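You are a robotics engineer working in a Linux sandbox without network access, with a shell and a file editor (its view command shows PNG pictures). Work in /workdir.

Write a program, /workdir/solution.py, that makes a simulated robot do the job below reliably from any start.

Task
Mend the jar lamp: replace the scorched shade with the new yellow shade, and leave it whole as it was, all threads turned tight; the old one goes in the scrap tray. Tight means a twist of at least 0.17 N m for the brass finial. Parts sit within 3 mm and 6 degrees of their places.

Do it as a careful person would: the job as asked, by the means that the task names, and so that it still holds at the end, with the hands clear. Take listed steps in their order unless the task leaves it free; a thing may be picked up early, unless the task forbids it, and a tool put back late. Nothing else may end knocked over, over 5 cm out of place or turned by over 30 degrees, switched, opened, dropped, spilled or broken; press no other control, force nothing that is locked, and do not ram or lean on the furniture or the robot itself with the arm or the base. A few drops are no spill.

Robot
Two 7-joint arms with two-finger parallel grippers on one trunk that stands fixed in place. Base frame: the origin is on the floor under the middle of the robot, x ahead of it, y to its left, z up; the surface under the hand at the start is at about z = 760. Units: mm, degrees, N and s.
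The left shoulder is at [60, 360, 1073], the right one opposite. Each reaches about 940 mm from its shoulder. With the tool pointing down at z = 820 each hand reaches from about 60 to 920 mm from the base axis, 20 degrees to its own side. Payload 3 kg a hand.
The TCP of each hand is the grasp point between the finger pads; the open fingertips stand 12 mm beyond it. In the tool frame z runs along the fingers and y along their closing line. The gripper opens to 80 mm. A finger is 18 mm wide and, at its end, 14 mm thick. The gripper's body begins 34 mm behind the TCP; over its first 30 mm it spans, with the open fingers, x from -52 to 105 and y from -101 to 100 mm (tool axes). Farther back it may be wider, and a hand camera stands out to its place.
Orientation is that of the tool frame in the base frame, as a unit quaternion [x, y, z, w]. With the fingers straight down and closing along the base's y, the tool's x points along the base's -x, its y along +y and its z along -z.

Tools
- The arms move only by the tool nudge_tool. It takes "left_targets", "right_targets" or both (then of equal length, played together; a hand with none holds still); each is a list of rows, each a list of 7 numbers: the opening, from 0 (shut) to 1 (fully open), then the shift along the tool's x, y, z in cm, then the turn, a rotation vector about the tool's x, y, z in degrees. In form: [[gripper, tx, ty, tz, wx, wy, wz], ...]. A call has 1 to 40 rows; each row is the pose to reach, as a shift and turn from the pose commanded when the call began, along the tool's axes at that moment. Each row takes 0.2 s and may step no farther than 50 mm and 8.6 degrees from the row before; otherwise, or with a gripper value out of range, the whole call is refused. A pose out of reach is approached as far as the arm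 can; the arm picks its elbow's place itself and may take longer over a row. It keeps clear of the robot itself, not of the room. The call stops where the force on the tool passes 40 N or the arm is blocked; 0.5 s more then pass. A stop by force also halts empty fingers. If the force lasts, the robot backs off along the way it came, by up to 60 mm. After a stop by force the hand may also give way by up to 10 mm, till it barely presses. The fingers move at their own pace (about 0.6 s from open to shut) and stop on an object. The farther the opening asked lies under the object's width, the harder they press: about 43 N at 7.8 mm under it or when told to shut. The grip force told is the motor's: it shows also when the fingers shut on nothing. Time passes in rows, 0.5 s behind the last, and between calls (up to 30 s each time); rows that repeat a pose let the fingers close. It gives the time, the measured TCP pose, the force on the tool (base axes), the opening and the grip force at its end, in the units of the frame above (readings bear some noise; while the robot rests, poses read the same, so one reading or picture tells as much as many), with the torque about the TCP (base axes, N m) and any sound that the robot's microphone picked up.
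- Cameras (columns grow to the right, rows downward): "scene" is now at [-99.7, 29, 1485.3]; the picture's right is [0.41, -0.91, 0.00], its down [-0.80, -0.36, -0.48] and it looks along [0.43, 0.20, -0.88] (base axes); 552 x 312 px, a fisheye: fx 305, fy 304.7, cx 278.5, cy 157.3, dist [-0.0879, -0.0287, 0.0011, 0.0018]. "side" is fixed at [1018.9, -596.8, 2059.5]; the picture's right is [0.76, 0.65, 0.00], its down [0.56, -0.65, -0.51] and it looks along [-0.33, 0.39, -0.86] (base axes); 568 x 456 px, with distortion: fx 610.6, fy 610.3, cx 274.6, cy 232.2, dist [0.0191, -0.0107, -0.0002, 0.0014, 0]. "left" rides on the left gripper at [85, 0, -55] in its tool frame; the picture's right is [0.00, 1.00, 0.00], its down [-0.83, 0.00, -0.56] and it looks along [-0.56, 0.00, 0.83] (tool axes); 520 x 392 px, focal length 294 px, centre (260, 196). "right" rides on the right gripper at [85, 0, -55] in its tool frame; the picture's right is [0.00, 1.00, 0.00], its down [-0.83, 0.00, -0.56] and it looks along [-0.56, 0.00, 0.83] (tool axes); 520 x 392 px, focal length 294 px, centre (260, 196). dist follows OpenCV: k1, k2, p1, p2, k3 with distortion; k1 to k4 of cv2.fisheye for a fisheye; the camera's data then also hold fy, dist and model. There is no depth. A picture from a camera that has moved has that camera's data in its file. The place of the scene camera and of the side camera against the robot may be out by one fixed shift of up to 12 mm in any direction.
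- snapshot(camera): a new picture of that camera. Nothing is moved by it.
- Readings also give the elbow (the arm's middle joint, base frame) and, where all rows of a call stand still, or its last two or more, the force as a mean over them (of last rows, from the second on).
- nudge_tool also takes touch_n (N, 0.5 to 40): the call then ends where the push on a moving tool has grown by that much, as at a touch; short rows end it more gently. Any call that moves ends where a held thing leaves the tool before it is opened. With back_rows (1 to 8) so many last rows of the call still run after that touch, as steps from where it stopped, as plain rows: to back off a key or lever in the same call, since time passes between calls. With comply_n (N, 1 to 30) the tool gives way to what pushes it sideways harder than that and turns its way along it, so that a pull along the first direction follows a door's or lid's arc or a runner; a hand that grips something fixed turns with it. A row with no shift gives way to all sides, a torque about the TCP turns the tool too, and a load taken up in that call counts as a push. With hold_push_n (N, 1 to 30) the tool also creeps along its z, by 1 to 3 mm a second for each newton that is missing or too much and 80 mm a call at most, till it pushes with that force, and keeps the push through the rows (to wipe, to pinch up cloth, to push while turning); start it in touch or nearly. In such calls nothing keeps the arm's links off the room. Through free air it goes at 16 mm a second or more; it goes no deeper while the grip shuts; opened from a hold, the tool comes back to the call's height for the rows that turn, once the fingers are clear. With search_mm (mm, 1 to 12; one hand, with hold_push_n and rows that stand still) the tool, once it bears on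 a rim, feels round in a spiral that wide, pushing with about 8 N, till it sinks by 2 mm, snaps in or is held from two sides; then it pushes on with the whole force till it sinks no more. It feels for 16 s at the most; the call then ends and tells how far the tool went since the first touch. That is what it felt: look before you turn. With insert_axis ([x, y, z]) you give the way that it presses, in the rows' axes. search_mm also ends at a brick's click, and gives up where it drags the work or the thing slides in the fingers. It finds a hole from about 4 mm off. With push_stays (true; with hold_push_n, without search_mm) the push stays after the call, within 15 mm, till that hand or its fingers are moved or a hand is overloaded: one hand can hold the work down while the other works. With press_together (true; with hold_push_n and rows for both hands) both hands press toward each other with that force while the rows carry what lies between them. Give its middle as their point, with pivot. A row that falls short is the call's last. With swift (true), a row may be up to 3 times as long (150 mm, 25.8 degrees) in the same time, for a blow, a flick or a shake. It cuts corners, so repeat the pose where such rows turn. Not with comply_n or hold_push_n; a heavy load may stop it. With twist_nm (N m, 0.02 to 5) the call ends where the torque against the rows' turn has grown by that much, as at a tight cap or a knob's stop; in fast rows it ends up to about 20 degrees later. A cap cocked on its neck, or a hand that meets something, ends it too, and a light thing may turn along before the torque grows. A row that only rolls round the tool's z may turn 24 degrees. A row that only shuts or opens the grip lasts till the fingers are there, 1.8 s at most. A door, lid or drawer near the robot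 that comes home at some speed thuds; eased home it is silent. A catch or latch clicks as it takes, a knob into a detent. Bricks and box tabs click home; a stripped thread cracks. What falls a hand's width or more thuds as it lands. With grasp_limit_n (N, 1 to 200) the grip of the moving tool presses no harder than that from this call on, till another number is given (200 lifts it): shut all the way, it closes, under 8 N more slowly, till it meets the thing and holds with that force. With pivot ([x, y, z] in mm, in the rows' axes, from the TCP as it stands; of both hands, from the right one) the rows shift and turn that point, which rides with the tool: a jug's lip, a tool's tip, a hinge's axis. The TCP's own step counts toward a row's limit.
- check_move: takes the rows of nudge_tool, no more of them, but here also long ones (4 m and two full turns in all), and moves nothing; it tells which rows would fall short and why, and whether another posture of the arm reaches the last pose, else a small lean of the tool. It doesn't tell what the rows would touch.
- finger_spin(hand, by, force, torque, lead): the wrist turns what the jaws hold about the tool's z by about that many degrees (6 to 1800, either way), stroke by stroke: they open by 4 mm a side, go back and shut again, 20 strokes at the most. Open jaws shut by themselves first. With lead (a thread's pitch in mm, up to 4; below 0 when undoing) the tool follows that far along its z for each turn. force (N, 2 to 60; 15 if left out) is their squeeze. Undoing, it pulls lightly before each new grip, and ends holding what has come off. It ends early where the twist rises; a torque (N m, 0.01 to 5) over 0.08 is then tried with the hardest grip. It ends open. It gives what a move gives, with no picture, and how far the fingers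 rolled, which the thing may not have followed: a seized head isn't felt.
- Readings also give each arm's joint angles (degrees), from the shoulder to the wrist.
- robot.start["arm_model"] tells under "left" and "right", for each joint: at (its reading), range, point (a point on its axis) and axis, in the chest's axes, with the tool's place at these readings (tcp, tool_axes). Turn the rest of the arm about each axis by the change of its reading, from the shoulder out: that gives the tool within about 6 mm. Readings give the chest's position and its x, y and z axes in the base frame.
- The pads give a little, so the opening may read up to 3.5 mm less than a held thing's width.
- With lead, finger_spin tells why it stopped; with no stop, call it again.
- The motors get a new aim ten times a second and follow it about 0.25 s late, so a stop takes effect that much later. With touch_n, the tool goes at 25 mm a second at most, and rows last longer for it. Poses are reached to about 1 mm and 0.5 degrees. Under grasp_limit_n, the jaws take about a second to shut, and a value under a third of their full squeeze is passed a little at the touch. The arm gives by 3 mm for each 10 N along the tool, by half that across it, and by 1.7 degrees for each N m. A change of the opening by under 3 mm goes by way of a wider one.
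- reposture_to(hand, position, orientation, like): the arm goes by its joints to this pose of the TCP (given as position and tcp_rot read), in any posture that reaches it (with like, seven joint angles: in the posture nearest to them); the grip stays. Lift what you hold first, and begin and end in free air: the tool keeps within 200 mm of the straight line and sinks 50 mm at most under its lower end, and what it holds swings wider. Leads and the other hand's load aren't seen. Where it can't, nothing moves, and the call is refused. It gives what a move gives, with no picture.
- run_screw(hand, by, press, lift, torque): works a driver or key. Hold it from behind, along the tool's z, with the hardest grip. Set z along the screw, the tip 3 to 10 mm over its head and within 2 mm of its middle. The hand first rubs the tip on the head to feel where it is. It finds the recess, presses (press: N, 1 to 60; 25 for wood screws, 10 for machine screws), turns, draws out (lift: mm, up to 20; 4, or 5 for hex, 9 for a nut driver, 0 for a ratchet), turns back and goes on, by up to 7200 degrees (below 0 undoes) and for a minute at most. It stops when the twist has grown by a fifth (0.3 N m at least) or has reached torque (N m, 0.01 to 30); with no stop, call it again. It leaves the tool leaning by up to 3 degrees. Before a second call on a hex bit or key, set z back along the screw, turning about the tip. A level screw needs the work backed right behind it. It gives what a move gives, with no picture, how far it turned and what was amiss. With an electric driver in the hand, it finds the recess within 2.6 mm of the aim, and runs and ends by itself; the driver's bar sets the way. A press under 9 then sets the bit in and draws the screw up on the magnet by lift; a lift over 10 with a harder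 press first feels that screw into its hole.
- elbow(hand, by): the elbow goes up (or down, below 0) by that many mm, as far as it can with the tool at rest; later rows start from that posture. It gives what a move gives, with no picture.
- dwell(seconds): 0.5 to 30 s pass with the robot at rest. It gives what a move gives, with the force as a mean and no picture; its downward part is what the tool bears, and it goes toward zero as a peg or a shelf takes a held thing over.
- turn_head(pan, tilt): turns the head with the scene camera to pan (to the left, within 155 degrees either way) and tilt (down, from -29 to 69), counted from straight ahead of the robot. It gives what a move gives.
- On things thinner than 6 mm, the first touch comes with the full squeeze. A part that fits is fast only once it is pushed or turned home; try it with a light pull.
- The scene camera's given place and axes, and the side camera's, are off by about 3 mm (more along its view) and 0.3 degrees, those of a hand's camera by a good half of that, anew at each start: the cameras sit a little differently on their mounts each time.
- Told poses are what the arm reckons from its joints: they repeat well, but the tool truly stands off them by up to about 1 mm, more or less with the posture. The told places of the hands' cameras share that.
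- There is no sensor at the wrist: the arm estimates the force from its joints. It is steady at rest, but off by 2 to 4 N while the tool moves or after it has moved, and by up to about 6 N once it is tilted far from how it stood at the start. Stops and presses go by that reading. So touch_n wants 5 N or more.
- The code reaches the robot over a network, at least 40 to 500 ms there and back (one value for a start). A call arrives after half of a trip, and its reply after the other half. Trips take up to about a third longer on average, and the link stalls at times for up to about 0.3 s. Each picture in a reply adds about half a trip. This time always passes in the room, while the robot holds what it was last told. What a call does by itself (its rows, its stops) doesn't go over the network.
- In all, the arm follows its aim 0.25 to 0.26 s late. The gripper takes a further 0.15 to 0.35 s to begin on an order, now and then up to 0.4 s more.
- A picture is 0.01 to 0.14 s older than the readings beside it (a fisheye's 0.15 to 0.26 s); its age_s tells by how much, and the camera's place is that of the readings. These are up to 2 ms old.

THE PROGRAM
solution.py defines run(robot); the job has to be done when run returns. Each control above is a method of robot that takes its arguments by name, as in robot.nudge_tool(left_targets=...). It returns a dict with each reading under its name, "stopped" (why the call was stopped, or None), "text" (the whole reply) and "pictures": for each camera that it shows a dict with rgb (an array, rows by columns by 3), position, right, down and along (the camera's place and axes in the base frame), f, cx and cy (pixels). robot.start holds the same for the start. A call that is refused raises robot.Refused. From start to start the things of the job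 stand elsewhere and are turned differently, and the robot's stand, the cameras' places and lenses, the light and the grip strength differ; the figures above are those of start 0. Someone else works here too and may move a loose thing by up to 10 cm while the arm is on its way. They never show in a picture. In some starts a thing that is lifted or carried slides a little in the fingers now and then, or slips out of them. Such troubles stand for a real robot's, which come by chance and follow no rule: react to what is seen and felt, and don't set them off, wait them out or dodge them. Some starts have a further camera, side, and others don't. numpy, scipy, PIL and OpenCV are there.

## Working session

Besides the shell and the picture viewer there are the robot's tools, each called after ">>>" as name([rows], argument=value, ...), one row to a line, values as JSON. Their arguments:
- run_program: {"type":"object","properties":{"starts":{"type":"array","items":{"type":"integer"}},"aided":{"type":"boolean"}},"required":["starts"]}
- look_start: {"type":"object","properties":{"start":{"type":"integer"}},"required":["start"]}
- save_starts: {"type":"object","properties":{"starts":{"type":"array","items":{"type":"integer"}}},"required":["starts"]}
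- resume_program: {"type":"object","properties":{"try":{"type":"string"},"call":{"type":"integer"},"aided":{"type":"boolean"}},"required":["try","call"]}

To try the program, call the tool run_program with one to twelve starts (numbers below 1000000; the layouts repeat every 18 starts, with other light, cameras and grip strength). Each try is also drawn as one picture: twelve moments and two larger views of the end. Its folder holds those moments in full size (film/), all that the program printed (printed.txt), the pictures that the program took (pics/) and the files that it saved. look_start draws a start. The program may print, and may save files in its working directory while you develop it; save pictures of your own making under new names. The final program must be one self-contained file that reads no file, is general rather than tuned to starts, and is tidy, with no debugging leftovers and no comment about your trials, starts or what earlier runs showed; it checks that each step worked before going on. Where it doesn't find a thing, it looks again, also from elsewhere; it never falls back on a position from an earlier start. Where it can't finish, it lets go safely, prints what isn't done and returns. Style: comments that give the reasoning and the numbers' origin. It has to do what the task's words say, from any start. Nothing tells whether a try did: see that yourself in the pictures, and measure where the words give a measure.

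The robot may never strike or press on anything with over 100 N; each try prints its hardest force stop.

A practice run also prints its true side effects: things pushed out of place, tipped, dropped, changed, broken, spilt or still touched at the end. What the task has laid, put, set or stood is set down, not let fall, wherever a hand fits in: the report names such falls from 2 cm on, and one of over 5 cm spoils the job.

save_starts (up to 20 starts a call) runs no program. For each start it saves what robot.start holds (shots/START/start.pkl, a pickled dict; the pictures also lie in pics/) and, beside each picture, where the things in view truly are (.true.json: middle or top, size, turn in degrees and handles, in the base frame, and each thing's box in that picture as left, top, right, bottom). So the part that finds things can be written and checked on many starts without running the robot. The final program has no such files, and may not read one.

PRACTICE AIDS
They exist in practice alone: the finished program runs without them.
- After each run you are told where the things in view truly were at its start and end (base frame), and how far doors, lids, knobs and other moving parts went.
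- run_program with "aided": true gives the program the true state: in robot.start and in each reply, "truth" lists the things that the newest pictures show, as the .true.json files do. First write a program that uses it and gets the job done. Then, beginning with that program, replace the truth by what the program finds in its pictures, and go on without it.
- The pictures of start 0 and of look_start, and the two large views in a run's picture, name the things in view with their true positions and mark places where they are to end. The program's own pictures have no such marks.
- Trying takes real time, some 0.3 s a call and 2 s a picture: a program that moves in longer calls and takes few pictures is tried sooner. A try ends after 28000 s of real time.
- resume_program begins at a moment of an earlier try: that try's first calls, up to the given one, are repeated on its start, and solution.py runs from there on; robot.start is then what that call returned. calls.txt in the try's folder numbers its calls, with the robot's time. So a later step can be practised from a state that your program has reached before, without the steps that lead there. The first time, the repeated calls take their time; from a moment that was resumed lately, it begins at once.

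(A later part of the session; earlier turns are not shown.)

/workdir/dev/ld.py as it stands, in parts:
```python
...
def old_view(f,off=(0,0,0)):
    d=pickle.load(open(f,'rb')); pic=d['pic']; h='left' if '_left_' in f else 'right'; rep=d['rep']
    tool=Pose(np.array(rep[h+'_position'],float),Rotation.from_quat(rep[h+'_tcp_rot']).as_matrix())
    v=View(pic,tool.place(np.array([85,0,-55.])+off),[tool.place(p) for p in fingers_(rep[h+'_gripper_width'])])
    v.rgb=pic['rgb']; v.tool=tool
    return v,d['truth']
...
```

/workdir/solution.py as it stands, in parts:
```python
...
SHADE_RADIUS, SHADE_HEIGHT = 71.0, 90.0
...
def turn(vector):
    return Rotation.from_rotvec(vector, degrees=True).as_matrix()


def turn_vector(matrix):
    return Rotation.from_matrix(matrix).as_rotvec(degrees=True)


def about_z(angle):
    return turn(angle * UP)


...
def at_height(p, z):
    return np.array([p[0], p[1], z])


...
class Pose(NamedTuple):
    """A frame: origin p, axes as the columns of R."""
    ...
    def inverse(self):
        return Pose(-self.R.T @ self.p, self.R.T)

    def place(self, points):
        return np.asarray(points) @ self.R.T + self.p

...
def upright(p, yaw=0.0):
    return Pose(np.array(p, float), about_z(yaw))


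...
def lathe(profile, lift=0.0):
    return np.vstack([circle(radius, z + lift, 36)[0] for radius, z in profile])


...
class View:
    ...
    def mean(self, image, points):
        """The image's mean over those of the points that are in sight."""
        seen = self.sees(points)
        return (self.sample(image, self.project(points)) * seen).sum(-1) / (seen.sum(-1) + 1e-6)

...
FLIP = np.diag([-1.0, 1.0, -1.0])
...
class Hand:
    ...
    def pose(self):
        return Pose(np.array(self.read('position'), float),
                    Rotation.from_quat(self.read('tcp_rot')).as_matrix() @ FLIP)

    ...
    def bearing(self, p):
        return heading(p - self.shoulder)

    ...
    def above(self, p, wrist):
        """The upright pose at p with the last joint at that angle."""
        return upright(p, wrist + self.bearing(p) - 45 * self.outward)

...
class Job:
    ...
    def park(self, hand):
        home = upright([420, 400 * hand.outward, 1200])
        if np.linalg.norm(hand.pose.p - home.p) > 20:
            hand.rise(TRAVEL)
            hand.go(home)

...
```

```bash
cd /workdir && awk '/comes_off/{f=1} f' runs/017_start12/log.txt | grep -v "snapshot" | cut -c1-200 | sed 's/ rows ([^)]*)//' | head -230
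```

```text
[ 218.2] >> comes_off right
[ 219.9] #137 r 4  -> (771.1,-45.6,959.6) yaw -156.2 tilt 0.0 F (1.0,-0.2,-14.9) Tz -0.11 w 23.9 31.7 j7 -169.8 
[ 219.9]       TRUTH blue jar lamp ([771.0, -46.0, 851.0], -133.0, 0)
[ 219.9]       TRUTH brass finial ([772.0, -46.0, 952.0], -132.0, 0)
[ 219.9]       TRUTH scorched shade ([771.0, -47.0, 891.0], -19.0, 0)
[ 221.2]       TRUTH blue jar lamp ([772.0, -46.0, 852.0], -133.0, 0)
[ 221.2]       TRUTH brass finial ([772.0, -46.0, 953.0], -132.0, 0)
[ 221.2]       TRUTH scorched shade ([771.0, -46.0, 892.0], -19.0, 0)
[ 221.2]     settle_shade 0.67 (771.3,-45.8,937.8) yaw 71.2 tilt 0.2 (0.1s)
[ 223.1] #140 r 2  -> (770.6,-46.4,958.0) yaw -155.8 tilt 0.2 F (1.6,-0.2,-14.3) Tz 0.0 w 23.9 32.1 j7 -170.2 
[ 223.1]       TRUTH blue jar lamp ([771.0, -47.0, 850.0], -133.0, 0)
[ 223.1]       TRUTH brass finial ([771.0, -46.0, 951.0], -131.0, 0)
[ 223.1]       TRUTH scorched shade ([770.0, -47.0, 890.0], -18.0, 0)
[ 223.1] >> grip_head right scorched shade 
[ 225.8] #141 r 1  -> (769.5,-45.1,958.3) yaw -155.7 tilt 0.2 F (1.6,0.2,-3.3) Tz -0.04 w 45.9 0.1 j7 -170.0 
[ 225.8]       TRUTH blue jar lamp ([770.0, -45.0, 849.0], -133.0, 0)
[ 225.8]       TRUTH brass finial ([770.0, -45.0, 950.0], -131.0, 0)
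[ 225.8]       TRUTH scorched shade ([769.0, -46.0, 890.0], -18.0, 0)
[ 229.2] #142 r 12  -> (769.6,-45.6,961.6) yaw -66.3 tilt 0.3 F (1.1,-0.7,-0.1) Tz -0.1 w 45.9 0.1 j7 87.6 
[ 229.2] >> watch_lamp right scorched shade
[ 230.5]     settle_shade 0.58 (768.7,-45.4,935.2) yaw 69.6 tilt 0.0 (0.1s)
[ 230.5]     finial_gap 6.90 (0.0s)
[ 232.2] #145 r 1  -> (768.9,-44.4,957.8) yaw -66.1 tilt 0.2 F (-0.8,0.6,-1.2) Tz 0.08 w 45.9 0.0 j7 87.6 
[ 234.5] #147 r 1  -> (768.7,-45.6,957.7) yaw -66.1 tilt 0.3 F (0.5,1.3,-0.9) Tz 0.06 w 45.9 0.0 j7 87.4 
[ 237.4] #149 r 1  -> (769.2,-45.4,957.8) yaw -66.1 tilt 0.3 F (1.8,2.5,0.7) Tz 0.04 w 24.1 31.9 j7 87.4 
[ 237.4]       TRUTH blue jar lamp ([770.0, -45.0, 850.0], -133.0, 0)
[ 237.4]       TRUTH brass finial ([769.0, -45.0, 951.0], -131.0, 0)
[ 240.6] #150 r 12  -> (768.8,-45.5,957.7) yaw -155.7 tilt 0.1 F (2.1,2.2,-1.7) Tz -0.02 w 24.1 32.2 j7 -170.2 
[ 240.6]       TRUTH brass finial ([769.0, -46.0, 951.0], 139.0, 0)
[ 240.6] >> comes_off right
[ 242.3] #151 r 4  -> (769.1,-45.8,964.2) yaw -156.1 tilt 0.1 F (0.6,0.3,-2.0) Tz -0.07 w 24.1 32.0 j7 -170.0 
[ 242.3]       TRUTH blue jar lamp ([770.0, -45.0, 849.0], -133.0, 0)
[ 242.3]       TRUTH brass finial ([770.0, -46.0, 957.0], 139.0, 1)
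[ 243.7]     settle_shade 0.59 (770.2,-43.2,936.4) yaw 71.1 tilt 0.6 (0.1s)
[ 245.9] #154 r 3  -> (769.2,-46.0,972.1) yaw -156.1 tilt 0.0 F (1.1,1.2,-3.3) Tz -0.25 w 24.1 32.3 j7 -170.2 
[ 245.9]       TRUTH brass finial ([770.0, -46.0, 965.0], 139.0, 1)
[ 245.9] >> stand_finial right
[ 245.9] >> free_spot finial   
[ 245.9]     spot (610.0,-200.0,760.0)
[ 247.3] #155 r 2  -> (769.3,-46.3,1015.1) yaw -156.1 tilt 0.3 F (1.6,-0.6,-0.5) Tz -0.07 w 24.1 31.9 j7 -171.4 
[ 247.3]       TRUTH brass finial ([770.0, -46.0, 1008.0], 139.0, 0)
[ 250.5] #156 r 12  -> (610.2,-200.1,1014.8) yaw 121.3 tilt 0.3 F (1.4,-0.4,-3.6) Tz -0.15 w 24.1 32.0 j7 -101.9 
[ 250.5]       TRUTH brass finial ([610.0, -200.0, 1008.0], 57.0, 1)
[ 252.3] #157 r 5  -> (609.5,-199.4,904.7) yaw 121.0 tilt 0.4 F (0.0,-0.1,-1.0) Tz 0.05 w 24.1 31.9 j7 -96.5 
[ 252.3]       TRUTH brass finial ([610.0, -200.0, 898.0], 56.0, 0)
[ 255.9] #160 r 4  -> (610.8,-200.3,809.1) yaw 121.4 tilt 0.3 F (1.9,-0.4,-2.5) Tz -0.09 w 24.1 31.8 j7 -90.8 
[ 255.9]       TRUTH brass finial ([611.0, -201.0, 802.0], 57.0, 0)
[ 258.9] #161 r 13 {'touch_n': 6.0} -> (610.2,-199.8,784.7) yaw 121.4 tilt 0.3 F (0.4,1.6,-1.6) Tz -0.01 w 24.1 31.6 j7 -89.9 ["stopped in row 11 (right hand): the
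[ 258.9]       TRUTH brass finial ([611.0, -200.0, 778.0], 57.0, 1)
[ 260.2] #162 r 5 {'touch_n': 6.0} -> (610.2,-199.9,784.7) yaw 121.4 tilt 0.3 F (0.3,1.0,-1.2) Tz 0.09 w 24.1 31.8 j7 -89.9 ["stopped in row 3 (right hand): the for
[ 260.2] >> release right 
[ 261.4] #163 r 1  -> (610.2,-199.9,784.7) yaw 120.9 tilt 0.3 F (0.2,0.9,-0.9) Tz 0.11 w 46.0 0.1 j7 -89.5 
[ 261.4]       TRUTH brass finial ([611.0, -200.0, 777.0], 56.0, 0)
[ 263.1] #164 r 4  -> (609.7,-199.2,828.7) yaw 120.9 tilt 0.3 F (-0.2,0.2,-1.9) Tz -0.09 w 46.0 0.1 j7 -91.6 
[ 263.1] >> scrap_old_shade
[ 263.1] >> inspect_tray
[ 265.5] #165 r 8  -> (610.3,-199.4,1016.4) yaw 120.9 tilt 0.3 F (0.6,-1.5,-3.6) Tz -0.17 w 46.0 0.1 j7 -101.2 
[ 267.8] #166 r 7  -> (734.0,-420.4,1079.8) yaw 121.1 tilt 0.4 F (-0.1,-0.4,-1.7) Tz 0.0 w 46.0 0.1 j7 -121.4 
[ 267.8]       TRUTH glue dish ([960.0, -570.0, 777.0], -90.0, 0)
[ 268.8] #167 r 1  -> (734.8,-421.2,1079.9) yaw 121.1 tilt 0.2 F (1.7,-0.1,-3.0) Tz -0.06 w 46.0 0.1 j7 -121.2 
[ 270.2]     find_tray 0.64 (695.7,-359.1,802.9) yaw 90.0 tilt 0.0 | 0.64 (695.7,-359.1,802.8) yaw 0.1 tilt 0.0 | 0.63 (695.4,-358.9,802.6) yaw 0.3 tilt 0.0 (0.7s)
[ 270.2] >> fetch_shade scorched shade 
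[ 270.2] >> inspect right scorched shade
[ 274.3] #170 r 10  -> (768.9,-45.5,1013.4) yaw 120.9 tilt 0.4 F (0.2,1.4,-1.5) Tz -0.03 w 46.0 0.1 j7 -90.6 
[ 275.4] #171 r 1  -> (769.2,-45.2,996.1) yaw 120.8 tilt 0.2 F (0.2,-0.2,-2.2) Tz -0.05 w 46.0 0.0 j7 -90.5 
[ 276.8] >> spot_shade  scorched shade
[ 276.8]     settle_shade 0.78 (769.3,-46.2,935.5) yaw 71.0 tilt 0.2 (0.1s)
[ 276.8]     rim_yellowness -0.20 (0.0s)
[ 276.8]     finial_gap None (0.0s)
[ 276.8] >> pick_shade right scorched shade 
[ 278.8] #174 r 1  -> (769.4,-45.5,995.5) yaw 120.8 tilt 0.3 F (1.2,-0.2,-2.7) Tz -0.01 w 24.1 0.1 j7 -90.5 
[ 279.9] #175 r 1  -> (769.4,-45.6,1014.5) yaw 120.8 tilt 0.3 F (0.9,-1.2,-1.3) Tz -0.02 w 24.1 0.1 j7 -90.9 
[ 282.7] #176 r 10  -> (724.8,-55.4,1014.9) yaw -168.5 tilt 0.2 F (1.6,0.4,-1.5) Tz -0.05 w 24.1 0.2 j7 -155.7 
[ 283.9] #177 r 1  -> (725.7,-54.2,975.6) yaw -169.2 tilt 0.3 F (1.1,0.2,-0.9) Tz -0.07 w 24.1 0.1 j7 -154.2 
[ 285.3] >> spot_shade  scorched shade
[ 285.3]     settle_shade 0.83 (769.6,-45.8,934.7) yaw 71.7 tilt 0.2 (0.1s)
[ 285.3]     rim_yellowness -0.04 (0.0s)
[ 286.9] #180 r 1  -> (724.9,-54.0,952.2) yaw -168.1 tilt 0.2 F (1.2,1.4,0.2) Tz -0.11 w 24.1 0.0 j7 -154.6 
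[ 288.8] #181 r 5 {'touch_n': 6.0} -> (726.0,-55.1,929.1) yaw -168.7 tilt 0.2 F (2.2,1.0,-2.4) Tz 0.19 w 24.1 0.0 j7 -153.8 
[ 290.2] #182 r 1  -> (726.1,-54.7,929.3) yaw -168.6 tilt 0.2 F (3.3,1.3,-2.3) Tz 0.16 w 3.0 32.2 j7 -153.9 
[ 292.1] #183 r 5  -> (726.2,-55.8,949.2) yaw -168.8 tilt 0.3 F (0.9,0.7,-3.6) Tz -0.23 w 3.0 32.1 j7 -154.2 
[ 292.1]       TRUTH scorched shade ([769.0, -47.0, 910.0], -19.0, 0)
[ 293.7] #184 r 4  -> (725.8,-55.6,1039.3) yaw -168.8 tilt 0.3 F (0.9,-0.6,-3.0) Tz -0.1 w 3.0 31.9 j7 -156.1 
[ 293.7]       TRUTH scorched shade ([769.0, -47.0, 1000.0], -19.0, 0)
[ 293.7] >> see_held_shade right
[ 295.0]       TRUTH scorched shade ([769.0, -47.0, 1001.0], -19.0, 0)
[ 295.0]     settle_shade 0.68 (769.6,-47.4,1045.4) yaw 71.3 tilt 0.1 (0.1s)
[ 295.0]     held (-44.5,0.2,5.5) yaw -120.0 tilt 0.2
[ 295.0] >> stand_shade right 
[ 300.4] #187 r 20  -> (728.4,-327.3,1039.3) yaw 45.5 tilt 0.5 F (0.3,-0.3,-3.6) Tz -0.01 w 3.0 31.7 j7 -39.9 
[ 300.4]       TRUTH scorched shade ([700.0, -356.0, 996.0], -165.0, 5)
[ 302.6] #188 r 6  -> (728.2,-328.0,902.9) yaw 44.6 tilt 0.3 F (1.1,0.8,-4.9) Tz 0.07 w 3.0 32.3 j7 -37.6 
[ 302.6]       TRUTH scorched shade ([699.0, -356.0, 859.0], -166.0, 5)
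[ 302.6] >> see_held_shade right
[ 303.9]       TRUTH scorched shade ([699.0, -356.0, 860.0], -166.0, 5)
[ 303.9]     settle_shade 0.72 (695.9,-359.7,904.7) yaw -75.6 tilt 4.7 (0.1s)
[ 303.9]     held (-45.1,0.0,1.4) yaw -120.1 tilt 4.6
[ 303.9] >> lower_shade right 
[ 309.2] #191 r 19 {'touch_n': 6.0} -> (728.1,-327.1,849.2) yaw 45.1 tilt 4.5 F (2.2,0.3,1.0) Tz 0.16 w 3.0 31.9 j7 -35.2 
[ 309.2]       TRUTH scorched shade ([697.0, -359.0, 809.0], -165.0, 0)
[ 309.2] >> see_held_shade right
[ 310.5]       TRUTH scorched shade ([697.0, -358.0, 809.0], -165.0, 0)
[ 310.5]     settle_shade 0.69 (696.0,-358.7,854.3) yaw -75.1 tilt 0.1 (0.1s)
[ 310.5]     held (-45.0,0.0,1.5) yaw -120.1 tilt 4.6
[ 310.5] >> release right 
[ 312.6] #194 r 1  -> (727.5,-327.3,848.0) yaw 45.1 tilt 4.6 F (2.2,1.9,-1.0) Tz 0.01 w 24.1 0.0 j7 -35.1 
[ 314.3] #195 r 4  -> (727.4,-327.3,893.2) yaw 45.1 tilt 4.5 F (-1.1,-1.0,-0.4) Tz -0.2 w 24.1 0.0 j7 -35.8 
[ 314.3] >> inspect right scorched shade
[ 316.2] #196 r 5  -> (727.2,-327.3,1014.8) yaw 45.1 tilt 4.5 F (-0.1,-1.1,-1.7) Tz -0.18 w 24.1 0.1 j7 -37.6 
[ 317.4] #197 r 2  -> (696.5,-357.9,1014.9) yaw 45.2 tilt 0.1 F (-0.2,-0.6,-2.5) Tz -0.09 w 24.1 0.1 j7 -42.8 
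[ 318.8] #198 r 3  -> (695.7,-359.6,915.1) yaw 45.2 tilt 0.1 F (2.7,-2.0,-1.9) Tz 0.01 w 24.1 0.1 j7 -41.7 
[ 320.2] >> spot_shade  scorched shade
[ 320.2]     settle_shade 0.81 (696.6,-358.9,854.4) yaw -75.4 tilt 0.2 (0.1s)
[ 320.2]     rim_yellowness -0.24 (0.0s)
[ 320.2] >> fit_new_shade
[ 320.2] >> inspect_bare_lamp left
[ 322.7] #201 r 5  -> (695.3,-360.1,1014.6) yaw 45.2 tilt 0.1 F (0.2,-0.9,-2.7) Tz -0.06 w 24.1 0.1 j7 -42.9 
[ 326.1] #202 r 9  -> (421.6,-398.6,1200.4) yaw 0.2 tilt 0.2 F (1.9,-1.3,0.0) Tz -0.07 w 24.1 0.1 j7 -10.4 
[ 330.2] #203 l 15  -> (744.4,-32.8,1014.7) yaw 0.0 tilt 0.2 F (-0.3,0.2,-0.5) Tz -0.06 w 80.0 0.1 j7 30.5 
[ 331.3] #204 l 1  -> (745.4,-32.5,1015.1) yaw 0.0 tilt 0.1 F (-0.6,0.3,-0.4) Tz -0.22 w 80.0 0.1 j7 30.4 
[ 332.7]     settle_saddle 0.65 (768.3,-45.3,924.8) yaw -0.0 tilt 0.0 (0.0s)
[ 332.7] >> fetch_shade yellow shade  
[ 332.7] >> inspect left yellow shade
[ 335.6] #207 l 7  -> (705.4,232.6,1013.5) yaw 0.0 tilt 0.2 F (-0.8,-1.0,-0.6) Tz -0.16 w 80.0 0.2 j7 10.8 
[ 335.6]       TRUTH double-sided tape roll ([950.0, 320.0, 766.0], -90.0, 0)
[ 335.6]       TRUTH lining panel ([935.0, 500.0, 760.0], -86.0, 0)
[ 335.6]       TRUTH glue nozzle ([1122.0, 143.0, 919.0], -63.0, 0)
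[ 337.0] #208 l 3  -> (707.3,233.1,911.0) yaw 0.0 tilt 0.3 F (0.5,0.7,-0.1) Tz -0.23 w 80.0 0.0 j7 10.8 
[ 337.0]       TRUTH large glue bottle ([1122.0, 143.0, 834.0], -63.0, 0)
[ 338.3] >> spot_shade  yellow shade
[ 338.3]     settle_shade 0.80 (701.5,232.8,848.6) yaw 66.0 tilt 0.8 (0.1s)
[ 338.3]     rim_yellowness 0.09 (0.0s)
[ 338.3] >> calibrate left yellow shade
[ 341.7] #211 l 9  -> (707.1,232.8,910.3) yaw 64.1 tilt 0.3 F (0.3,0.2,-0.7) Tz -0.02 w 80.0 0.3 j7 70.0 
[ 343.0]     settle_shade 0.87 (703.0,233.0,849.1) yaw 66.0 tilt 0.0 (0.1s)
[ 347.9] #214 l 17  -> (707.4,233.1,910.7) yaw -56.5 tilt 0.2 F (0.4,-0.9,-1.7) Tz -0.08 w 80.0 0.1 j7 -42.2 
[ 349.2]     settle_shade 0.78 (700.7,234.7,848.8) yaw 66.0 tilt 0.0 (0.1s)
[ 353.9] #217 l 16  -> (706.6,232.7,910.6) yaw -176.0 tilt 0.0 F (1.0,0.3,-1.3) Tz -0.18 w 80.0 0.1 j7 -152.9 
[ 355.3]     settle_shade 0.85 (703.1,236.0,848.8) yaw 66.4 tilt 0.0 (0.1s)
[ 355.3] >> correct_mount   
[ 355.3]     mount (1.01,1.30,1.07)
[ 357.2] >> pick_shade left yellow shade 
[ 359.3] #222 l 1  -> (706.6,232.7,910.6) yaw -175.8 tilt 0.1 F (0.4,0.5,-0.9) Tz -0.05 w 23.8 0.0 j7 -152.7 
[ 361.1] #223 l 5  -> (707.1,232.8,1014.5) yaw -175.8 tilt 0.0 F (-0.1,1.3,-1.7) Tz -0.08 w 23.8 0.1 j7 -155.7 
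[ 365.4] #224 l 17  -> (728.9,198.1,1016.1) yaw -53.5 tilt 0.1 F (-0.1,0.1,0.2) Tz -0.17 w 23.8 0.1 j7 -36.1 
[ 367.0] #225 l 4  -> (728.8,198.9,889.7) yaw -53.7 tilt 0.1 F (-0.2,0.6,0.1) Tz -0.12 w 23.8 0.0 j7 -35.0 
[ 367.0]       TRUTH business card ([1105.0, 54.0, 760.0], -77.0, 0)
[ 368.4] >> spot_shade  yellow shade
[ 368.4]     settle_shade 0.88 (701.8,235.1,849.9) yaw 66.5 tilt 0.7 (0.1s)
[ 368.4]     rim_yellowness 0.35 (0.0s)
[ 370.1] #228 l 1  -> (728.9,198.9,867.3) yaw -53.7 tilt 0.6 F (-0.2,-0.1,0.3) Tz -0.15 w 23.8 0.1 j7 -34.7 
[ 371.9] #229 l 5 {'touch_n': 6.0} -> (729.0,198.6,845.2) yaw -53.2 tilt 0.9 F (-0.1,0.8,0.9) Tz -0.04 w 23.8 0.1 j7 -34.4 
[ 373.3] #230 l 1  -> (729.0,198.8,845.1) yaw -53.2 tilt 0.9 F (-0.1,0.8,0.5) Tz -0.03 w 3.0 32.4 j7 -34.4 
[ 373.3]       TRUTH yellow shade ([703.0, 234.0, 805.0], -23.0, 0)
[ 375.1] #231 l 5  -> (728.8,199.6,865.0) yaw -53.2 tilt 1.0 F (0.3,0.0,-2.0) Tz -0.22 w 3.0 32.4 j7 -34.6 
[ 375.1]       TRUTH yellow shade ([702.0, 235.0, 825.0], -23.0, 0)
[ 377.6] #232 l 8  -> (728.6,198.7,1040.4) yaw -53.2 tilt 0.9 F (-0.3,0.4,-1.8) Tz -0.13 w 3.0 31.0 j7 -36.3 
[ 377.6]       TRUTH yellow shade ([702.0, 234.0, 1000.0], -23.0, 0)
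[ 377.6] >> see_held_shade left
[ 378.9]     settle_shade 0.59 (701.4,234.4,1044.7) yaw 67.1 tilt 0.9 (0.1s)
[ 378.9]     held (-44.8,-0.4,5.2) yaw 120.3 tilt 0.4
[ 378.9] >> seat_shade left 
[ 383.6] #235 l 16  -> (724.0,-53.6,1040.1) yaw -168.9 tilt 0.7 F (0.8,0.9,-0.6) Tz -0.15 w 3.0 32.1 j7 -131.5 
[ 383.6]       TRUTH yellow shade ([768.0, -45.0, 1001.0], -139.0, 1)
[ 384.6] #236 l 1  -> (723.7,-53.7,1039.4) yaw -169.4 tilt 0.5 F (-1.1,0.1,-0.5) Tz -0.21 w 3.0 31.7 j7 -131.2 
[ 384.6]       TRUTH yellow shade ([768.0, -46.0, 1000.0], -139.0, 1)
[ 387.4] #237 l 10 {'touch_n': 6.0} -> (724.6,-54.4,991.5) yaw -169.4 tilt 0.5 F (-0.8,0.4,0.2) Tz 0.05 w 3.0 31.9 j7 -129.6 
[ 387.4]       TRUTH yellow shade ([769.0, -46.0, 953.0], -139.0, 1)
[ 387.4] >> see_held_shade left
[ 388.8]     settle_shade 0.71 (768.7,-46.1,997.3) yaw -49.2 tilt 0.9 (0.1s)
[ 388.8]     held (-45.0,-0.2,5.7) yaw 120.3 tilt 0.8
[ 388.8]     settle_saddle 0.63 (770.3,-44.2,924.8) yaw -2.6 tilt 0.0 (0.0s)
[ 390.8] #240 l 3  -> (725.5,-52.7,949.0) yaw -169.4 tilt 0.9 F (-0.3,0.5,-0.6) Tz 0.07 w 3.0 32.5 j7 -129.4 
[ 390.8]       TRUTH yellow shade ([769.0, -45.0, 909.0], -139.0, 0)
[ 393.2] #242 l 1  -> (725.6,-52.6,949.0) yaw -169.4 tilt 1.1 F (0.0,0.6,-0.9) Tz -0.07 w 3.0 31.9 j7 -129.5 
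[ 395.6] #244 l 1  -> (726.5,-52.5,949.0) yaw -168.9 tilt 0.6 F (-1.3,1.2,-1.2) Tz 0.0 w 3.0 32.1 j7 -128.8 
[ 395.6]       TRUTH yellow shade ([771.0, -44.0, 909.0], -139.0, 0)
[ 397.0]       TRUTH yellow shade ([771.0, -45.0, 909.0], -139.0, 0)
[ 397.0] >> lower_shade left 
[ 399.5] #246 l 7 {'touch_n': 6.0} -> (725.9,-53.4,929.5) yaw -169.4 tilt 0.7 F (-0.3,0.8,0.3) Tz 0.07 w 3.0 32.4 j7 -128.9 ["stopped in row 7 (left hand): the for
[ 399.5]       TRUTH yellow shade ([771.0, -45.0, 890.0], -139.0, 1)
[ 399.5] >> see_held_shade left
[ 400.8]       TRUTH yellow shade ([770.0, -45.0, 890.0], -139.0, 0)
[ 400.8]     settle_shade 0.65 (770.3,-44.9,934.9) yaw -49.2 tilt 0.4 (0.1s)
[ 400.8]     held (-45.1,-0.2,5.8) yaw 120.3 tilt 1.3
[ 400.8] >> release left 
[ 402.8] #249 l 1  -> (726.0,-53.3,929.6) yaw -169.4 tilt 1.1 F (-0.1,0.2,1.0) Tz 0.11 w 24.1 0.0 j7 -129.1 
[ 404.4] #250 l 4  -> (725.7,-53.0,974.7) yaw -169.4 tilt 1.0 F (-0.7,1.4,-1.6) Tz -0.13 w 24.1 0.1 j7 -129.9 
[ 404.4] >> inspect left yellow shade
[ 405.6] #251 l 2  -> (726.1,-52.6,1013.8) yaw -169.4 tilt 1.0 F (-0.5,0.4,-1.3) Tz 0.06 w 24.1 0.0 j7 -131.2 
[ 406.6] #252 l 1  -> (744.8,-32.1,1016.0) yaw -169.6 tilt 0.3 F (-0.9,-0.4,-0.4) Tz -0.2 w 24.1 0.1 j7 -133.8 
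[ 407.7] #253 l 1  -> (749.3,-32.3,994.8) yaw -169.4 tilt 0.4 F (1.1,0.9,-0.1) Tz -0.1 w 24.1 0.1 j7 -133.9 
[ 409.1] >> spot_shade  yellow shade
[ 409.1]     settle_shade 0.78 (770.3,-45.9,934.2) yaw -48.7 tilt 0.5 (0.1s)
[ 409.1]     rim_yellowness -0.07 (0.0s)
[ 409.1]     find_shades 0.80 (770.5,-44.9,934.7) yaw 70.8 tilt 0.0 | 0.23 (788.1,-59.5,928.3) yaw 53.4 tilt 0.0 | -0.03 (609.5,51.0,939.7) yaw 77.3 tilt 0.0 (0.6s)
[ 409.1]     rim_yellowness -0.02 (0.0s)
[ 409.1]     find_shades 0.11 (705.8,-252.2,844.6) yaw 17.5 tilt 0.0 | -0.05 (467.7,-112.0,852.5) yaw 9.9 tilt 0.0 | -0.09 (770.7,-45.4,845.4) yaw 85.5 tilt 0.0 (0.5s)
[ 409.1] >> search_shade left yellow shade
[ 412.1] #256 l 1  -> (746.3,-29.8,1015.0) yaw -169.4 tilt 0.4 F (-0.4,0.7,-1.1) Tz -0.11 w 24.1 0.1 j7 -134.0 
[ 413.5] #257 l 3  -> (728.0,-1.8,1119.9) yaw -169.4 tilt 0.3 F (0.7,0.6,-0.6) Tz -0.02 w 24.1 0.1 j7 -136.1 
[ 414.9] #258 l 1  -> (726.0,-0.9,1119.7) yaw -169.4 tilt 0.3 F (0.0,0.4,0.2) Tz -0.11 w 24.1 0.1 j7 -135.0 
[ 416.3] >> spot_shade  yellow shade
[ 416.3]     settle_shade 0.73 (770.4,-45.7,933.8) yaw -49.7 tilt 1.2 (0.1s)
[ 416.3]     rim_yellowness -0.10 (0.0s)
[ 416.3]     find_shades 0.72 (770.5,-45.6,935.2) yaw 70.4 tilt 0.0 | 0.63 (772.9,-45.2,939.3) yaw 69.1 tilt 0.0 | 0.39 (732.5,-219.9,927.7) yaw 78.8 tilt 0.0 (0.6s)
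[ 416.3]     rim_yellowness -0.12 (0.0s)
[ 416.3]     rim_yellowness 0.00 (0.0s)
[ 419.3] #261 l 3  -> (746.2,-30.1,1015.1) yaw -169.4 tilt 0.2 F (-1.0,0.4,-0.4) Tz 0.02 w 24.1 0.1 j7 -134.4 
[ 420.4] #262 l 1  -> (750.0,-31.2,999.3) yaw -169.3 tilt 0.2 F (-0.7,0.5,-0.4) Tz 0.02 w 24.1 0.1 j7 -134.7 
[ 421.8] >> spot_shade  yellow shade
[ 421.8]     settle_shade 0.79 (770.7,-45.0,934.9) yaw 70.8 tilt 0.1 (0.1s)
[ 421.8]     rim_yellowness -0.03 (0.0s)
[ 421.8]     find_shades 0.79 (770.7,-44.9,934.8) yaw 70.8 tilt 0.0 | 0.22 (788.7,-57.5,928.9) yaw 52.0 tilt 0.0 | -0.06 (597.5,57.8,937.3) yaw 68.6 tilt 0.0 (0.5s)
[ 421.8]     rim_yellowness -0.03 (0.0s)
[ 421.8]     find_shades 0.29 (706.5,-282.1,850.0) yaw 89.2 tilt 0.0 | 0.13 (286.6,246.9,841.3) yaw 57.5 tilt 0.0 | -0.05 (456.9,-113.7,849.9) yaw 9.3 tilt 0.0 (0.5s)
[ 421.8] >> search_shade left yellow shade
[ 424.7] #265 l 1  -> (745.6,-29.4,1014.9) yaw -169.4 tilt 0.2 F (-0.6,0.6,-0.6) Tz 0.02 w 24.1 0.0 j7 -134.2 
[ 426.1] #266 l 3  -> (726.1,-0.9,1120.5) yaw -169.3 tilt 0.3 F (-0.6,0.5,-1.7) Tz -0.05 w 24.1 0.0 j7 -135.2 
[ 427.0] #267 l 1  -> (726.1,-2.7,1119.3) yaw -169.3 tilt 0.2 F (-0.6,0.5,0.2) Tz -0.03 w 24.1 0.1 j7 -135.2 
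[ 428.4] >> spot_shade  yellow shade
[ 428.4]     settle_shade 0.72 (770.5,-45.7,933.8) yaw 70.3 tilt 1.1 (0.1s)
[ 428.4]     rim_yellowness -0.09 (0.0s)
[ 428.4]     find_shades 0.72 (770.4,-45.6,934.6) yaw 70.4 tilt 0.0 | 0.57 (770.9,-46.0,935.2) yaw 67.9 tilt 0.0 | 0.36 (735.2,-215.4,931.0) yaw 79.4 tilt 0.0 (0.6s)
[ 428.4]     rim_yellowness -0.11 (0.0s)
[ 428.4]     rim_yellowness -0.14 (0.0s)
[ 428.4]     find_shades 0.37 (697.7,-274.6,864.7) yaw 91.4 tilt 0.0 | 0.34 (726.0,-303.3,840.6) yaw 66.0 tilt 0.0 | 0.32 (312.4,-290.2,848.6) yaw 38.6 tilt 0.0 (0.6s)
[ 435.5] #270 l 22  -> (463.8,201.0,1265.3) yaw -7.2 tilt 0.3 F (-0.4,-0.4,-0.8) Tz -0.03 w 24.1 0.0 j7 6.9 
[ 436.6] #271 l 1  -> (450.1,210.8,1269.4) yaw 0.1 tilt 0.3 F (0.6,1.2,-0.4) Tz -0.11 w 24.1 0.0 j7 12.6 
[ 437.9] >> spot_shade  yellow shade
```

```bash
cd /workdir && awk '/fasten_finial/{f=1} f' runs/017_start12/log.txt | cut -c1-260 | sed 's/ rows ([^)]*)//' | head -70; echo; sed -n 30,85p runs/017_start12/log.txt | cut -c1-200 | grep -v snapshot
```

```text
[ 453.5] >> fasten_finial
[ 453.5] >> inspect right yellow shade
[ 455.9] #282 l 1  -> (745.1,-32.9,1015.0) yaw 0.0 tilt 0.3 F (-0.3,0.5,0.0) Tz -0.07 w 24.1 0.0 j7 34.9 
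[ 459.9] #283 l 15  -> (421.0,400.3,1199.8) yaw -0.1 tilt 0.3 F (0.6,0.7,-0.2) Tz -0.07 w 24.1 0.2 j7 -12.2 
[ 464.4] #284 r 14  -> (768.7,-44.7,1015.9) yaw -0.2 tilt 0.3 F (1.6,-0.1,-2.2) Tz -0.11 w 24.1 0.0 j7 30.0 
[ 466.1] #285 r 1  -> (770.4,-44.2,993.7) yaw -0.2 tilt 0.3 F (-0.2,-0.4,-2.0) Tz 0.06 w 24.1 0.1 j7 30.2 
[ 467.4] #287 snapshot right view 48
[ 467.4] >> spot_shade  yellow shade
[ 467.4]     settle_shade 0.79 (769.8,-45.5,935.2) yaw 69.7 tilt 0.3 (0.1s)
[ 467.4]     rim_yellowness 0.18 (0.0s)
[ 467.4]     finial_gap None (0.0s)
[ 467.4] >> pick_finial right
[ 467.4] >> inspect_finial right
[ 469.1] #288 r 1  -> (770.7,-44.9,1014.6) yaw -0.3 tilt 0.3 F (-0.1,-0.5,-4.4) Tz -0.01 w 24.1 0.0 j7 29.8 
[ 472.2] #289 r 7  -> (578.2,-199.5,1015.4) yaw -0.2 tilt 0.3 F (0.9,-0.4,-3.6) Tz 0.0 w 24.1 0.1 j7 18.8 
[ 474.2] #290 r 2  -> (577.0,-200.1,955.2) yaw -0.2 tilt 0.1 F (-0.4,0.5,-3.5) Tz -0.08 w 24.1 0.0 j7 21.0 
[ 475.6] #292 snapshot right view 49
[ 475.6] >> spot_finial  
[ 475.6]     find_finial 0.80 (610.5,-200.0,760.0) yaw -3.9 tilt 0.0 | 0.53 (595.8,-199.3,772.0) yaw 0.7 tilt 90.0 | 0.52 (597.6,-191.5,772.0) yaw -17.3 tilt 90.0 (1.1s)
[ 478.6] #293 r 1  -> (576.9,-200.1,955.2) yaw -0.2 tilt 0.1 F (-0.8,0.5,-3.3) Tz -0.04 w 46.0 0.1 j7 21.0 
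[ 480.0] #294 r 3  -> (576.7,-200.1,1015.2) yaw -0.2 tilt 0.1 F (-0.2,-0.1,-2.8) Tz -0.29 w 46.0 0.0 j7 18.5 
[ 481.6] #295 r 4  -> (611.2,-199.9,1015.0) yaw -29.0 tilt 0.3 F (1.7,-0.4,-1.7) Tz -0.12 w 46.0 0.2 j7 47.8 
[ 483.4] #296 r 5  -> (610.1,-200.4,818.8) yaw -28.3 tilt 0.4 F (0.2,0.4,-2.5) Tz 0.04 w 46.0 0.0 j7 56.7 
[ 483.4]       TRUTH brass finial ([667.0, -189.0, 779.0], 51.0, 32)
[ 484.8]       TRUTH brass finial ([683.0, -188.0, 773.0], 117.0, 91)
[ 484.8] #298 snapshot right view 50
[ 484.8]     settle_finial -0.28 (611.5,-208.3,760.0) yaw -6.0 tilt 0.0 (0.0s)
[ 484.8] !! pick_finial Setback the finial has been moved
[ 484.8] !! fasten_finial Setback the finial has been moved
[ 484.8] >> put_down
[ 488.9] #299 r 14  -> (610.6,-201.5,1015.2) yaw -28.4 tilt 0.3 F (0.0,-0.3,-2.4) Tz -0.07 w 46.0 0.0 j7 47.5 
[ 488.9] >> fasten_finial
[ 488.9] >> inspect right yellow shade
[ 491.0] #300 r 6  -> (769.8,-45.6,1015.1) yaw -28.4 tilt 0.2 F (0.3,0.3,-1.3) Tz -0.1 w 46.0 0.0 j7 58.3 
[ 492.0] #301 r 1  -> (770.4,-45.7,995.5) yaw -28.4 tilt 0.0 F (-0.8,-0.7,-1.6) Tz -0.05 w 46.0 0.1 j7 58.5 
[ 493.4] #303 snapshot right view 51
[ 493.4] >> spot_shade  yellow shade
[ 493.4]     settle_shade 0.87 (769.6,-45.2,935.2) yaw 69.9 tilt 0.3 (0.1s)
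[ 493.4]     rim_yellowness 0.19 (0.0s)
[ 493.4]     finial_gap None (0.0s)
[ 493.4] >> pick_finial right
[ 493.4] >> inspect_finial right
[ 495.0] #304 r 1  -> (769.8,-45.4,1014.4) yaw -28.4 tilt 0.0 F (-0.9,1.0,-4.0) Tz -0.09 w 46.0 0.1 j7 58.2 
[ 497.9] #305 r 6  -> (582.1,-183.7,1014.3) yaw -28.4 tilt 0.0 F (0.8,-0.6,-1.3) Tz 0.01 w 46.0 0.0 j7 48.8 
[ 499.9] #306 r 2  -> (581.2,-185.5,955.8) yaw -28.4 tilt 0.0 F (-0.1,0.3,-2.4) Tz -0.05 w 46.0 0.1 j7 50.8 
[ 501.3] #308 snapshot right view 52
[ 501.3] >> spot_finial  
[ 501.3]     find_finial 0.75 (668.2,-195.3,772.0) yaw 13.1 tilt 90.0 | 0.75 (668.2,-195.1,772.0) yaw 21.5 tilt 90.0 | 0.52 (694.4,-177.8,772.0) yaw -147.0 tilt 90.0 (1.3s)
[ 504.6] #309 r 3  -> (581.9,-185.7,1014.2) yaw -28.4 tilt 0.1 F (0.1,-1.4,-3.2) Tz -0.1 w 46.0 0.0 j7 48.5 
[ 505.9] #310 r 2  -> (644.0,-182.1,1015.4) yaw -28.4 tilt 0.2 F (-1.0,0.9,-3.2) Tz -0.09 w 46.0 0.0 j7 50.7 
[ 507.1] #311 r 2  -> (644.7,-182.7,955.0) yaw -28.4 tilt 0.0 F (-1.6,-0.6,-1.4) Tz -0.05 w 46.0 0.0 j7 52.4 
[ 508.5] #313 snapshot right view 53
[ 508.5] >> spot_finial  
[ 508.5]     find_finial 0.82 (667.1,-195.6,772.0) yaw 1.0 tilt 90.0 | 0.80 (667.1,-195.5,772.0) yaw -11.4 tilt 90.0 | 0.51 (694.9,-179.0,772.0) yaw -157.7 tilt 90.0 (1.1s)
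[ 508.5] !! pick_finial GiveUp the finial lies on its side
[ 508.5] !! fasten_finial GiveUp the finial lies on its side
[ 508.5] >> put_down
[ 511.9] #314 r 5  -> (644.6,-183.4,1015.5) yaw -28.4 tilt 0.0 F (0.7,0.6,-2.8) Tz -0.03 w 46.0 0.1 j7 50.4 
[ 515.5] #315 r 10  -> (420.6,-398.9,1197.9) yaw -0.2 tilt 0.2 F (0.5,-0.3,-1.9) Tz -0.01 w 46.0 0.1 j7 -10.1 

[  23.7]     settle_shade 0.70 (774.7,-48.4,932.3) yaw 76.0 tilt 0.0 (0.1s)
[  28.5] #15 r 16 rows (1.0,0.0,-0.0,0.0,0.1,0.1,-119.8)  -> (773.4,-47.6,996.7) yaw 68.4 tilt 0.4 F (1.5,1.1,-1.6) Tz 0.01 w 80.0 0.1 j7 -38.5 
[  29.8]     settle_shade 0.80 (774.3,-43.5,932.8) yaw 74.9 tilt 0.0 (0.1s)
[  34.7] #18 r 17 rows (1.0,0.0,-0.0,-0.0,0.4,-0.2,-120.5)  -> (773.6,-48.9,997.5) yaw -170.9 tilt 0.3 F (1.2,0.3,-0.3) Tz -0.05 w 80.0 0.1 j7 -154.8 
[  36.1]     settle_shade 0.79 (771.1,-44.8,932.7) yaw 75.1 tilt 0.0 (0.1s)
[  36.1] >> correct_mount   
[  36.1]     mount (-2.47,0.63,2.39)
[  38.0]     finial_gap -0.32 (0.0s)
[  38.0] >> unscrew right
[  38.0] >> grip_head right scorched shade 
[  40.3] #23 r 1 rows (0.6,0.0,0.0,0.0,0.0,0.0,0.0)  -> (773.6,-48.9,997.4) yaw -171.1 tilt 0.1 F (0.4,0.0,-0.5) Tz -0.15 w 46.0 0.0 j7 -154.6 
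[  45.6] #24 r 22 rows (0.6,0.0,-0.2,1.1,-0.2,-0.0,160.4)  -> (774.1,-46.3,987.0) yaw 28.5 tilt 0.2 F (0.5,-0.8,-1.9) Tz -0.06 w 46.0 0.2 j7 0.5 
[  49.0] #25 r 13 rows (0.6,0.0,0.1,0.7,0.2,0.0,94.7)  -> (772.8,-44.9,980.5) yaw -66.2 tilt 0.1 F (-0.1,-0.6,-0.3) Tz 0.13 w 46.0 0.1 j7 91.2 
[  49.0] >> watch_lamp right scorched shade
[  50.4]     settle_shade 0.75 (772.9,-44.7,935.4) yaw 75.1 tilt 0.0 (0.1s)
[  50.4]     finial_gap 1.01 (0.0s)
[  52.2] #28 r 1 rows (0.6,0.1,0.0,0.1,0.1,0.1,0.1)  -> (773.1,-45.4,979.3) yaw -66.1 tilt 0.1 F (0.1,0.5,-0.5) Tz 0.06 w 46.0 0.1 j7 91.0 
[  54.2] #29 r 6 rows (0.6,0.1,0.0,2.8,0.1,0.1,0.1) {'touch_n': 6.0} -> (772.8,-44.1,951.8) yaw -66.1 tilt 0.4 F (1.1,-1.9,-0.1) Tz 0.14 w 46.0 0.2 j7 91.0 
[  54.2] >> watch_lamp right scorched shade
[  55.5]     settle_shade 0.73 (772.9,-44.5,935.4) yaw 75.1 tilt 0.0 (0.1s)
[  55.5]     finial_gap 1.06 (0.0s)
[  57.4] #32 r 1 rows (0.6,-0.0,-0.0,0.0,-0.3,-0.2,0.0)  -> (772.9,-44.0,951.9) yaw -66.1 tilt 0.1 F (1.8,-1.7,-0.4) Tz -0.01 w 46.0 0.0 j7 91.1 
[  59.9] #34 r 1 rows (0.6,-0.0,0.0,0.0,0.1,0.1,0.0)  -> (772.7,-44.1,952.0) yaw -66.1 tilt 0.1 F (2.4,-2.1,-1.0) Tz -0.01 w 46.0 0.1 j7 91.1 
[  62.2] #36 r 1 rows (0.6,-0.0,0.0,0.0,0.1,0.1,0.0)  -> (773.4,-45.5,951.1) yaw -66.3 tilt 0.4 F (1.4,-1.4,-2.6) Tz 0.11 w 46.0 0.1 j7 91.2 
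[  64.9] #38 r 1 rows (0.0,0.0,0.0,0.0,0.0,0.0,0.0)  -> (773.5,-45.4,951.1) yaw -66.3 tilt 0.3 F (1.7,-1.1,-2.1) Tz 0.06 w 24.1 32.0 j7 91.2 
[  66.5] #39 r 4 rows (0.0,0.0,0.0,0.0,0.0,0.0,0.0) {'hold_push_n': 13.44, 'push_stays': True} -> (773.6,-45.4,951.0) yaw -66.5 tilt 0.1 F (-2.1,-3.4,14.2) Tz -0.02 w 24.1 31.9 j7 91.2 
[  68.6] #40 r 6 rows (0.0,0.0,0.0,0.0,0.0,0.0,-24.0) {'hold_push_n': 13.44} -> (773.8,-45.3,951.0) yaw -42.6 tilt 0.3 F (-3.0,-2.5,12.1) Tz 0.01 w 24.1 32.0 j7 68.4 
[  68.6]       TRUTH brass finial ([773.0, -45.0, 944.0], -111.0, 0)
[  68.6] >> watch_lamp right scorched shade
[  69.9]     settle_shade 0.69 (773.2,-44.7,935.5) yaw 75.0 tilt 0.0 (0.1s)
[  69.9]     finial_gap 1.06 (0.0s)
[  73.7] #43 r 11 rows (0.0,0.0,0.0,0.0,0.0,0.0,-246.0)  -> (773.1,-45.0,951.7) yaw -156.5 tilt 0.2 F (-2.7,-3.0,14.3) Tz 0.02 w 24.1 31.8 j7 -167.9 
[  73.7]       TRUTH blue jar lamp ([774.0, -45.0, 850.0], -135.0, 0)
[  73.7]       TRUTH brass finial ([774.0, -45.0, 945.0], 135.0, 0)
[  73.7]       TRUTH scorched shade ([774.0, -45.0, 890.0], -135.0, 0)
[  73.7] >> grip_head right scorched shade 
[  75.5] #44 r 1 rows (0.6,0.0,0.0,0.0,0.0,0.0,0.0)  -> (774.1,-45.5,951.5) yaw -156.5 tilt 0.3 F (1.8,0.6,-2.0) Tz 0.01 w 46.0 0.0 j7 -167.9 
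[  75.5]       TRUTH blue jar lamp ([773.0, -45.0, 849.0], -135.0, 0)
[  75.5]       TRUTH brass finial ([773.0, -45.0, 945.0], 135.0, 0)
[  78.8] #45 r 12 rows (0.6,0.0,0.0,0.0,0.0,0.0,269.8)  -> (773.0,-45.3,942.3) yaw -66.6 tilt 0.5 F (2.8,-0.6,-0.6) Tz 0.04 w 45.9 0.1 j7 89.4 
[  78.8]       TRUTH scorched shade ([774.0, -46.0, 890.0], -20.0, 2)
[  78.8] >> watch_lamp right scorched shade
[  80.1]     settle_shade 0.45 (773.6,-45.9,935.9) yaw 74.1 tilt 0.0 (0.1s)
[  80.1]     finial_gap 0.43 (0.0s)
[  80.1] !! watch_lamp Setback the lamp is not as it was a moment ago
[  80.1] !! grip_head Setback the lamp is not as it was a moment ago
[  80.1] !! unscrew Setback the lamp is not as it was a moment ago
[  80.1] !! take_finial_off Setback the lamp is not as it was a moment ago
```

```bash
cd /workdir && cat > dev/t8.py <<'E'
from ld import *
def wall(view,pose):
    pts=lathe([(SHADE_RADIUS,z) for z in (-20,-45,-70)]); eye=pose.inverse().place(view.eye)
    facing=((eye-pts)[:,:2]*pts[:,:2]).sum(1)>0.15*SHADE_RADIUS*np.linalg.norm(eye)
    P=pose.place(pts[facing])
    return facing.sum(), view.mean(view.yellow,P), view.mean(view.brass,P)
for f in sorted(glob.glob('/workdir/runs/015_start*/snap_00[01]*_ov.pkl')):
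    v,T=old_view(f); o=f[14:]
    for n,z in (('yellow shade',850),('scorched shade',935)):
        t=T[n]; g=upright(at_height(t['centre'],z),t['yaw']+90)
        o+=' %s n=%d y=%.2f b=%.2f |'%(n[:4],*wall(v,g))
    print(o)
E
cd dev && python3 t8.py; cd ..; cat > /tmp/e.py <<'E'
def run(robot):
    job = Job(robot); h = job.hands[1]
    job.park(job.hands[0])
    import json
    for p in ([560,-150,790],[700,-200,790],[520,100,790]):
      for wrist in (-150,-120,-90,-45,0,45,90,120,135,150):
        g = h.above(np.array(p,float), wrist); g = Pose(g.p, g.R @ turn([0,56,0]))
        start = h.pose
        sweep = (h.wrist(g) + h.bearing(g.p) - h.wrist(start) - h.bearing(start.p))
        lean = turn_vector(start.R.T @ about_z(-sweep) @ g.R)
        path = [start.inverse() @ Pose(start.p + s * (g.p - start.p), about_z(s * sweep) @ start.R @ turn(s * lean)) for s in (0.33,0.67,1)]
        rows = [[1.0, *(FLIP @ q.p / 10).tolist(), *(FLIP @ turn_vector(q.R)).tolist()] for q in path]
        rep = robot.check_move(right_targets=rows)
        print(p, wrist, {k:v for k,v in rep.items() if k not in ('pictures',)})
E
cat src/[a-d]_*.py /tmp/e.py > solution.py
```

```text
015_start1/snap_000_left_ov.pkl yell n=21 y=0.59 b=0.62 | scor n=39 y=0.34 b=0.07 |
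015_start1/snap_001_right_ov.pkl yell n=39 y=0.52 b=0.50 | scor n=36 y=0.17 b=0.03 |
015_start10/snap_000_left_ov.pkl yell n=39 y=0.53 b=0.51 | scor n=42 y=0.27 b=0.11 |
015_start10/snap_001_right_ov.pkl yell n=45 y=0.59 b=0.62 | scor n=42 y=0.17 b=0.02 |
015_start12/snap_000_left_ov.pkl yell n=39 y=0.53 b=0.53 | scor n=42 y=0.29 b=0.12 |
015_start12/snap_001_right_ov.pkl yell n=42 y=0.60 b=0.65 | scor n=42 y=0.18 b=0.02 |
015_start14/snap_000_left_ov.pkl yell n=39 y=0.69 b=0.72 | scor n=42 y=0.37 b=0.20 |
015_start14/snap_001_right_ov.pkl yell n=39 y=0.35 b=0.31 | scor n=42 y=0.26 b=0.11 |
015_start2/snap_000_left_ov.pkl yell n=30 y=0.55 b=0.55 | scor n=24 y=0.30 b=0.03 |
015_start2/snap_001_right_ov.pkl yell n=45 y=0.00 b=0.00 | scor n=39 y=0.11 b=0.02 |
015_start3/snap_000_left_ov.pkl yell n=36 y=0.33 b=0.36 | scor n=18 y=0.27 b=0.03 |
015_start3/snap_001_right_ov.pkl yell n=45 y=0.10 b=0.00 | scor n=39 y=0.09 b=0.00 |
015_start4/snap_000_left_ov.pkl yell n=39 y=0.49 b=0.51 | scor n=33 y=0.24 b=0.09 |
015_start4/snap_001_right_ov.pkl yell n=45 y=0.00 b=0.00 | scor n=42 y=0.10 b=0.00 |
015_start8/snap_000_left_ov.pkl yell n=36 y=0.65 b=0.71 | scor n=42 y=0.35 b=0.07 |
015_start8/snap_001_right_ov.pkl yell n=39 y=0.54 b=0.53 | scor n=39 y=0.20 b=0.01 |
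```

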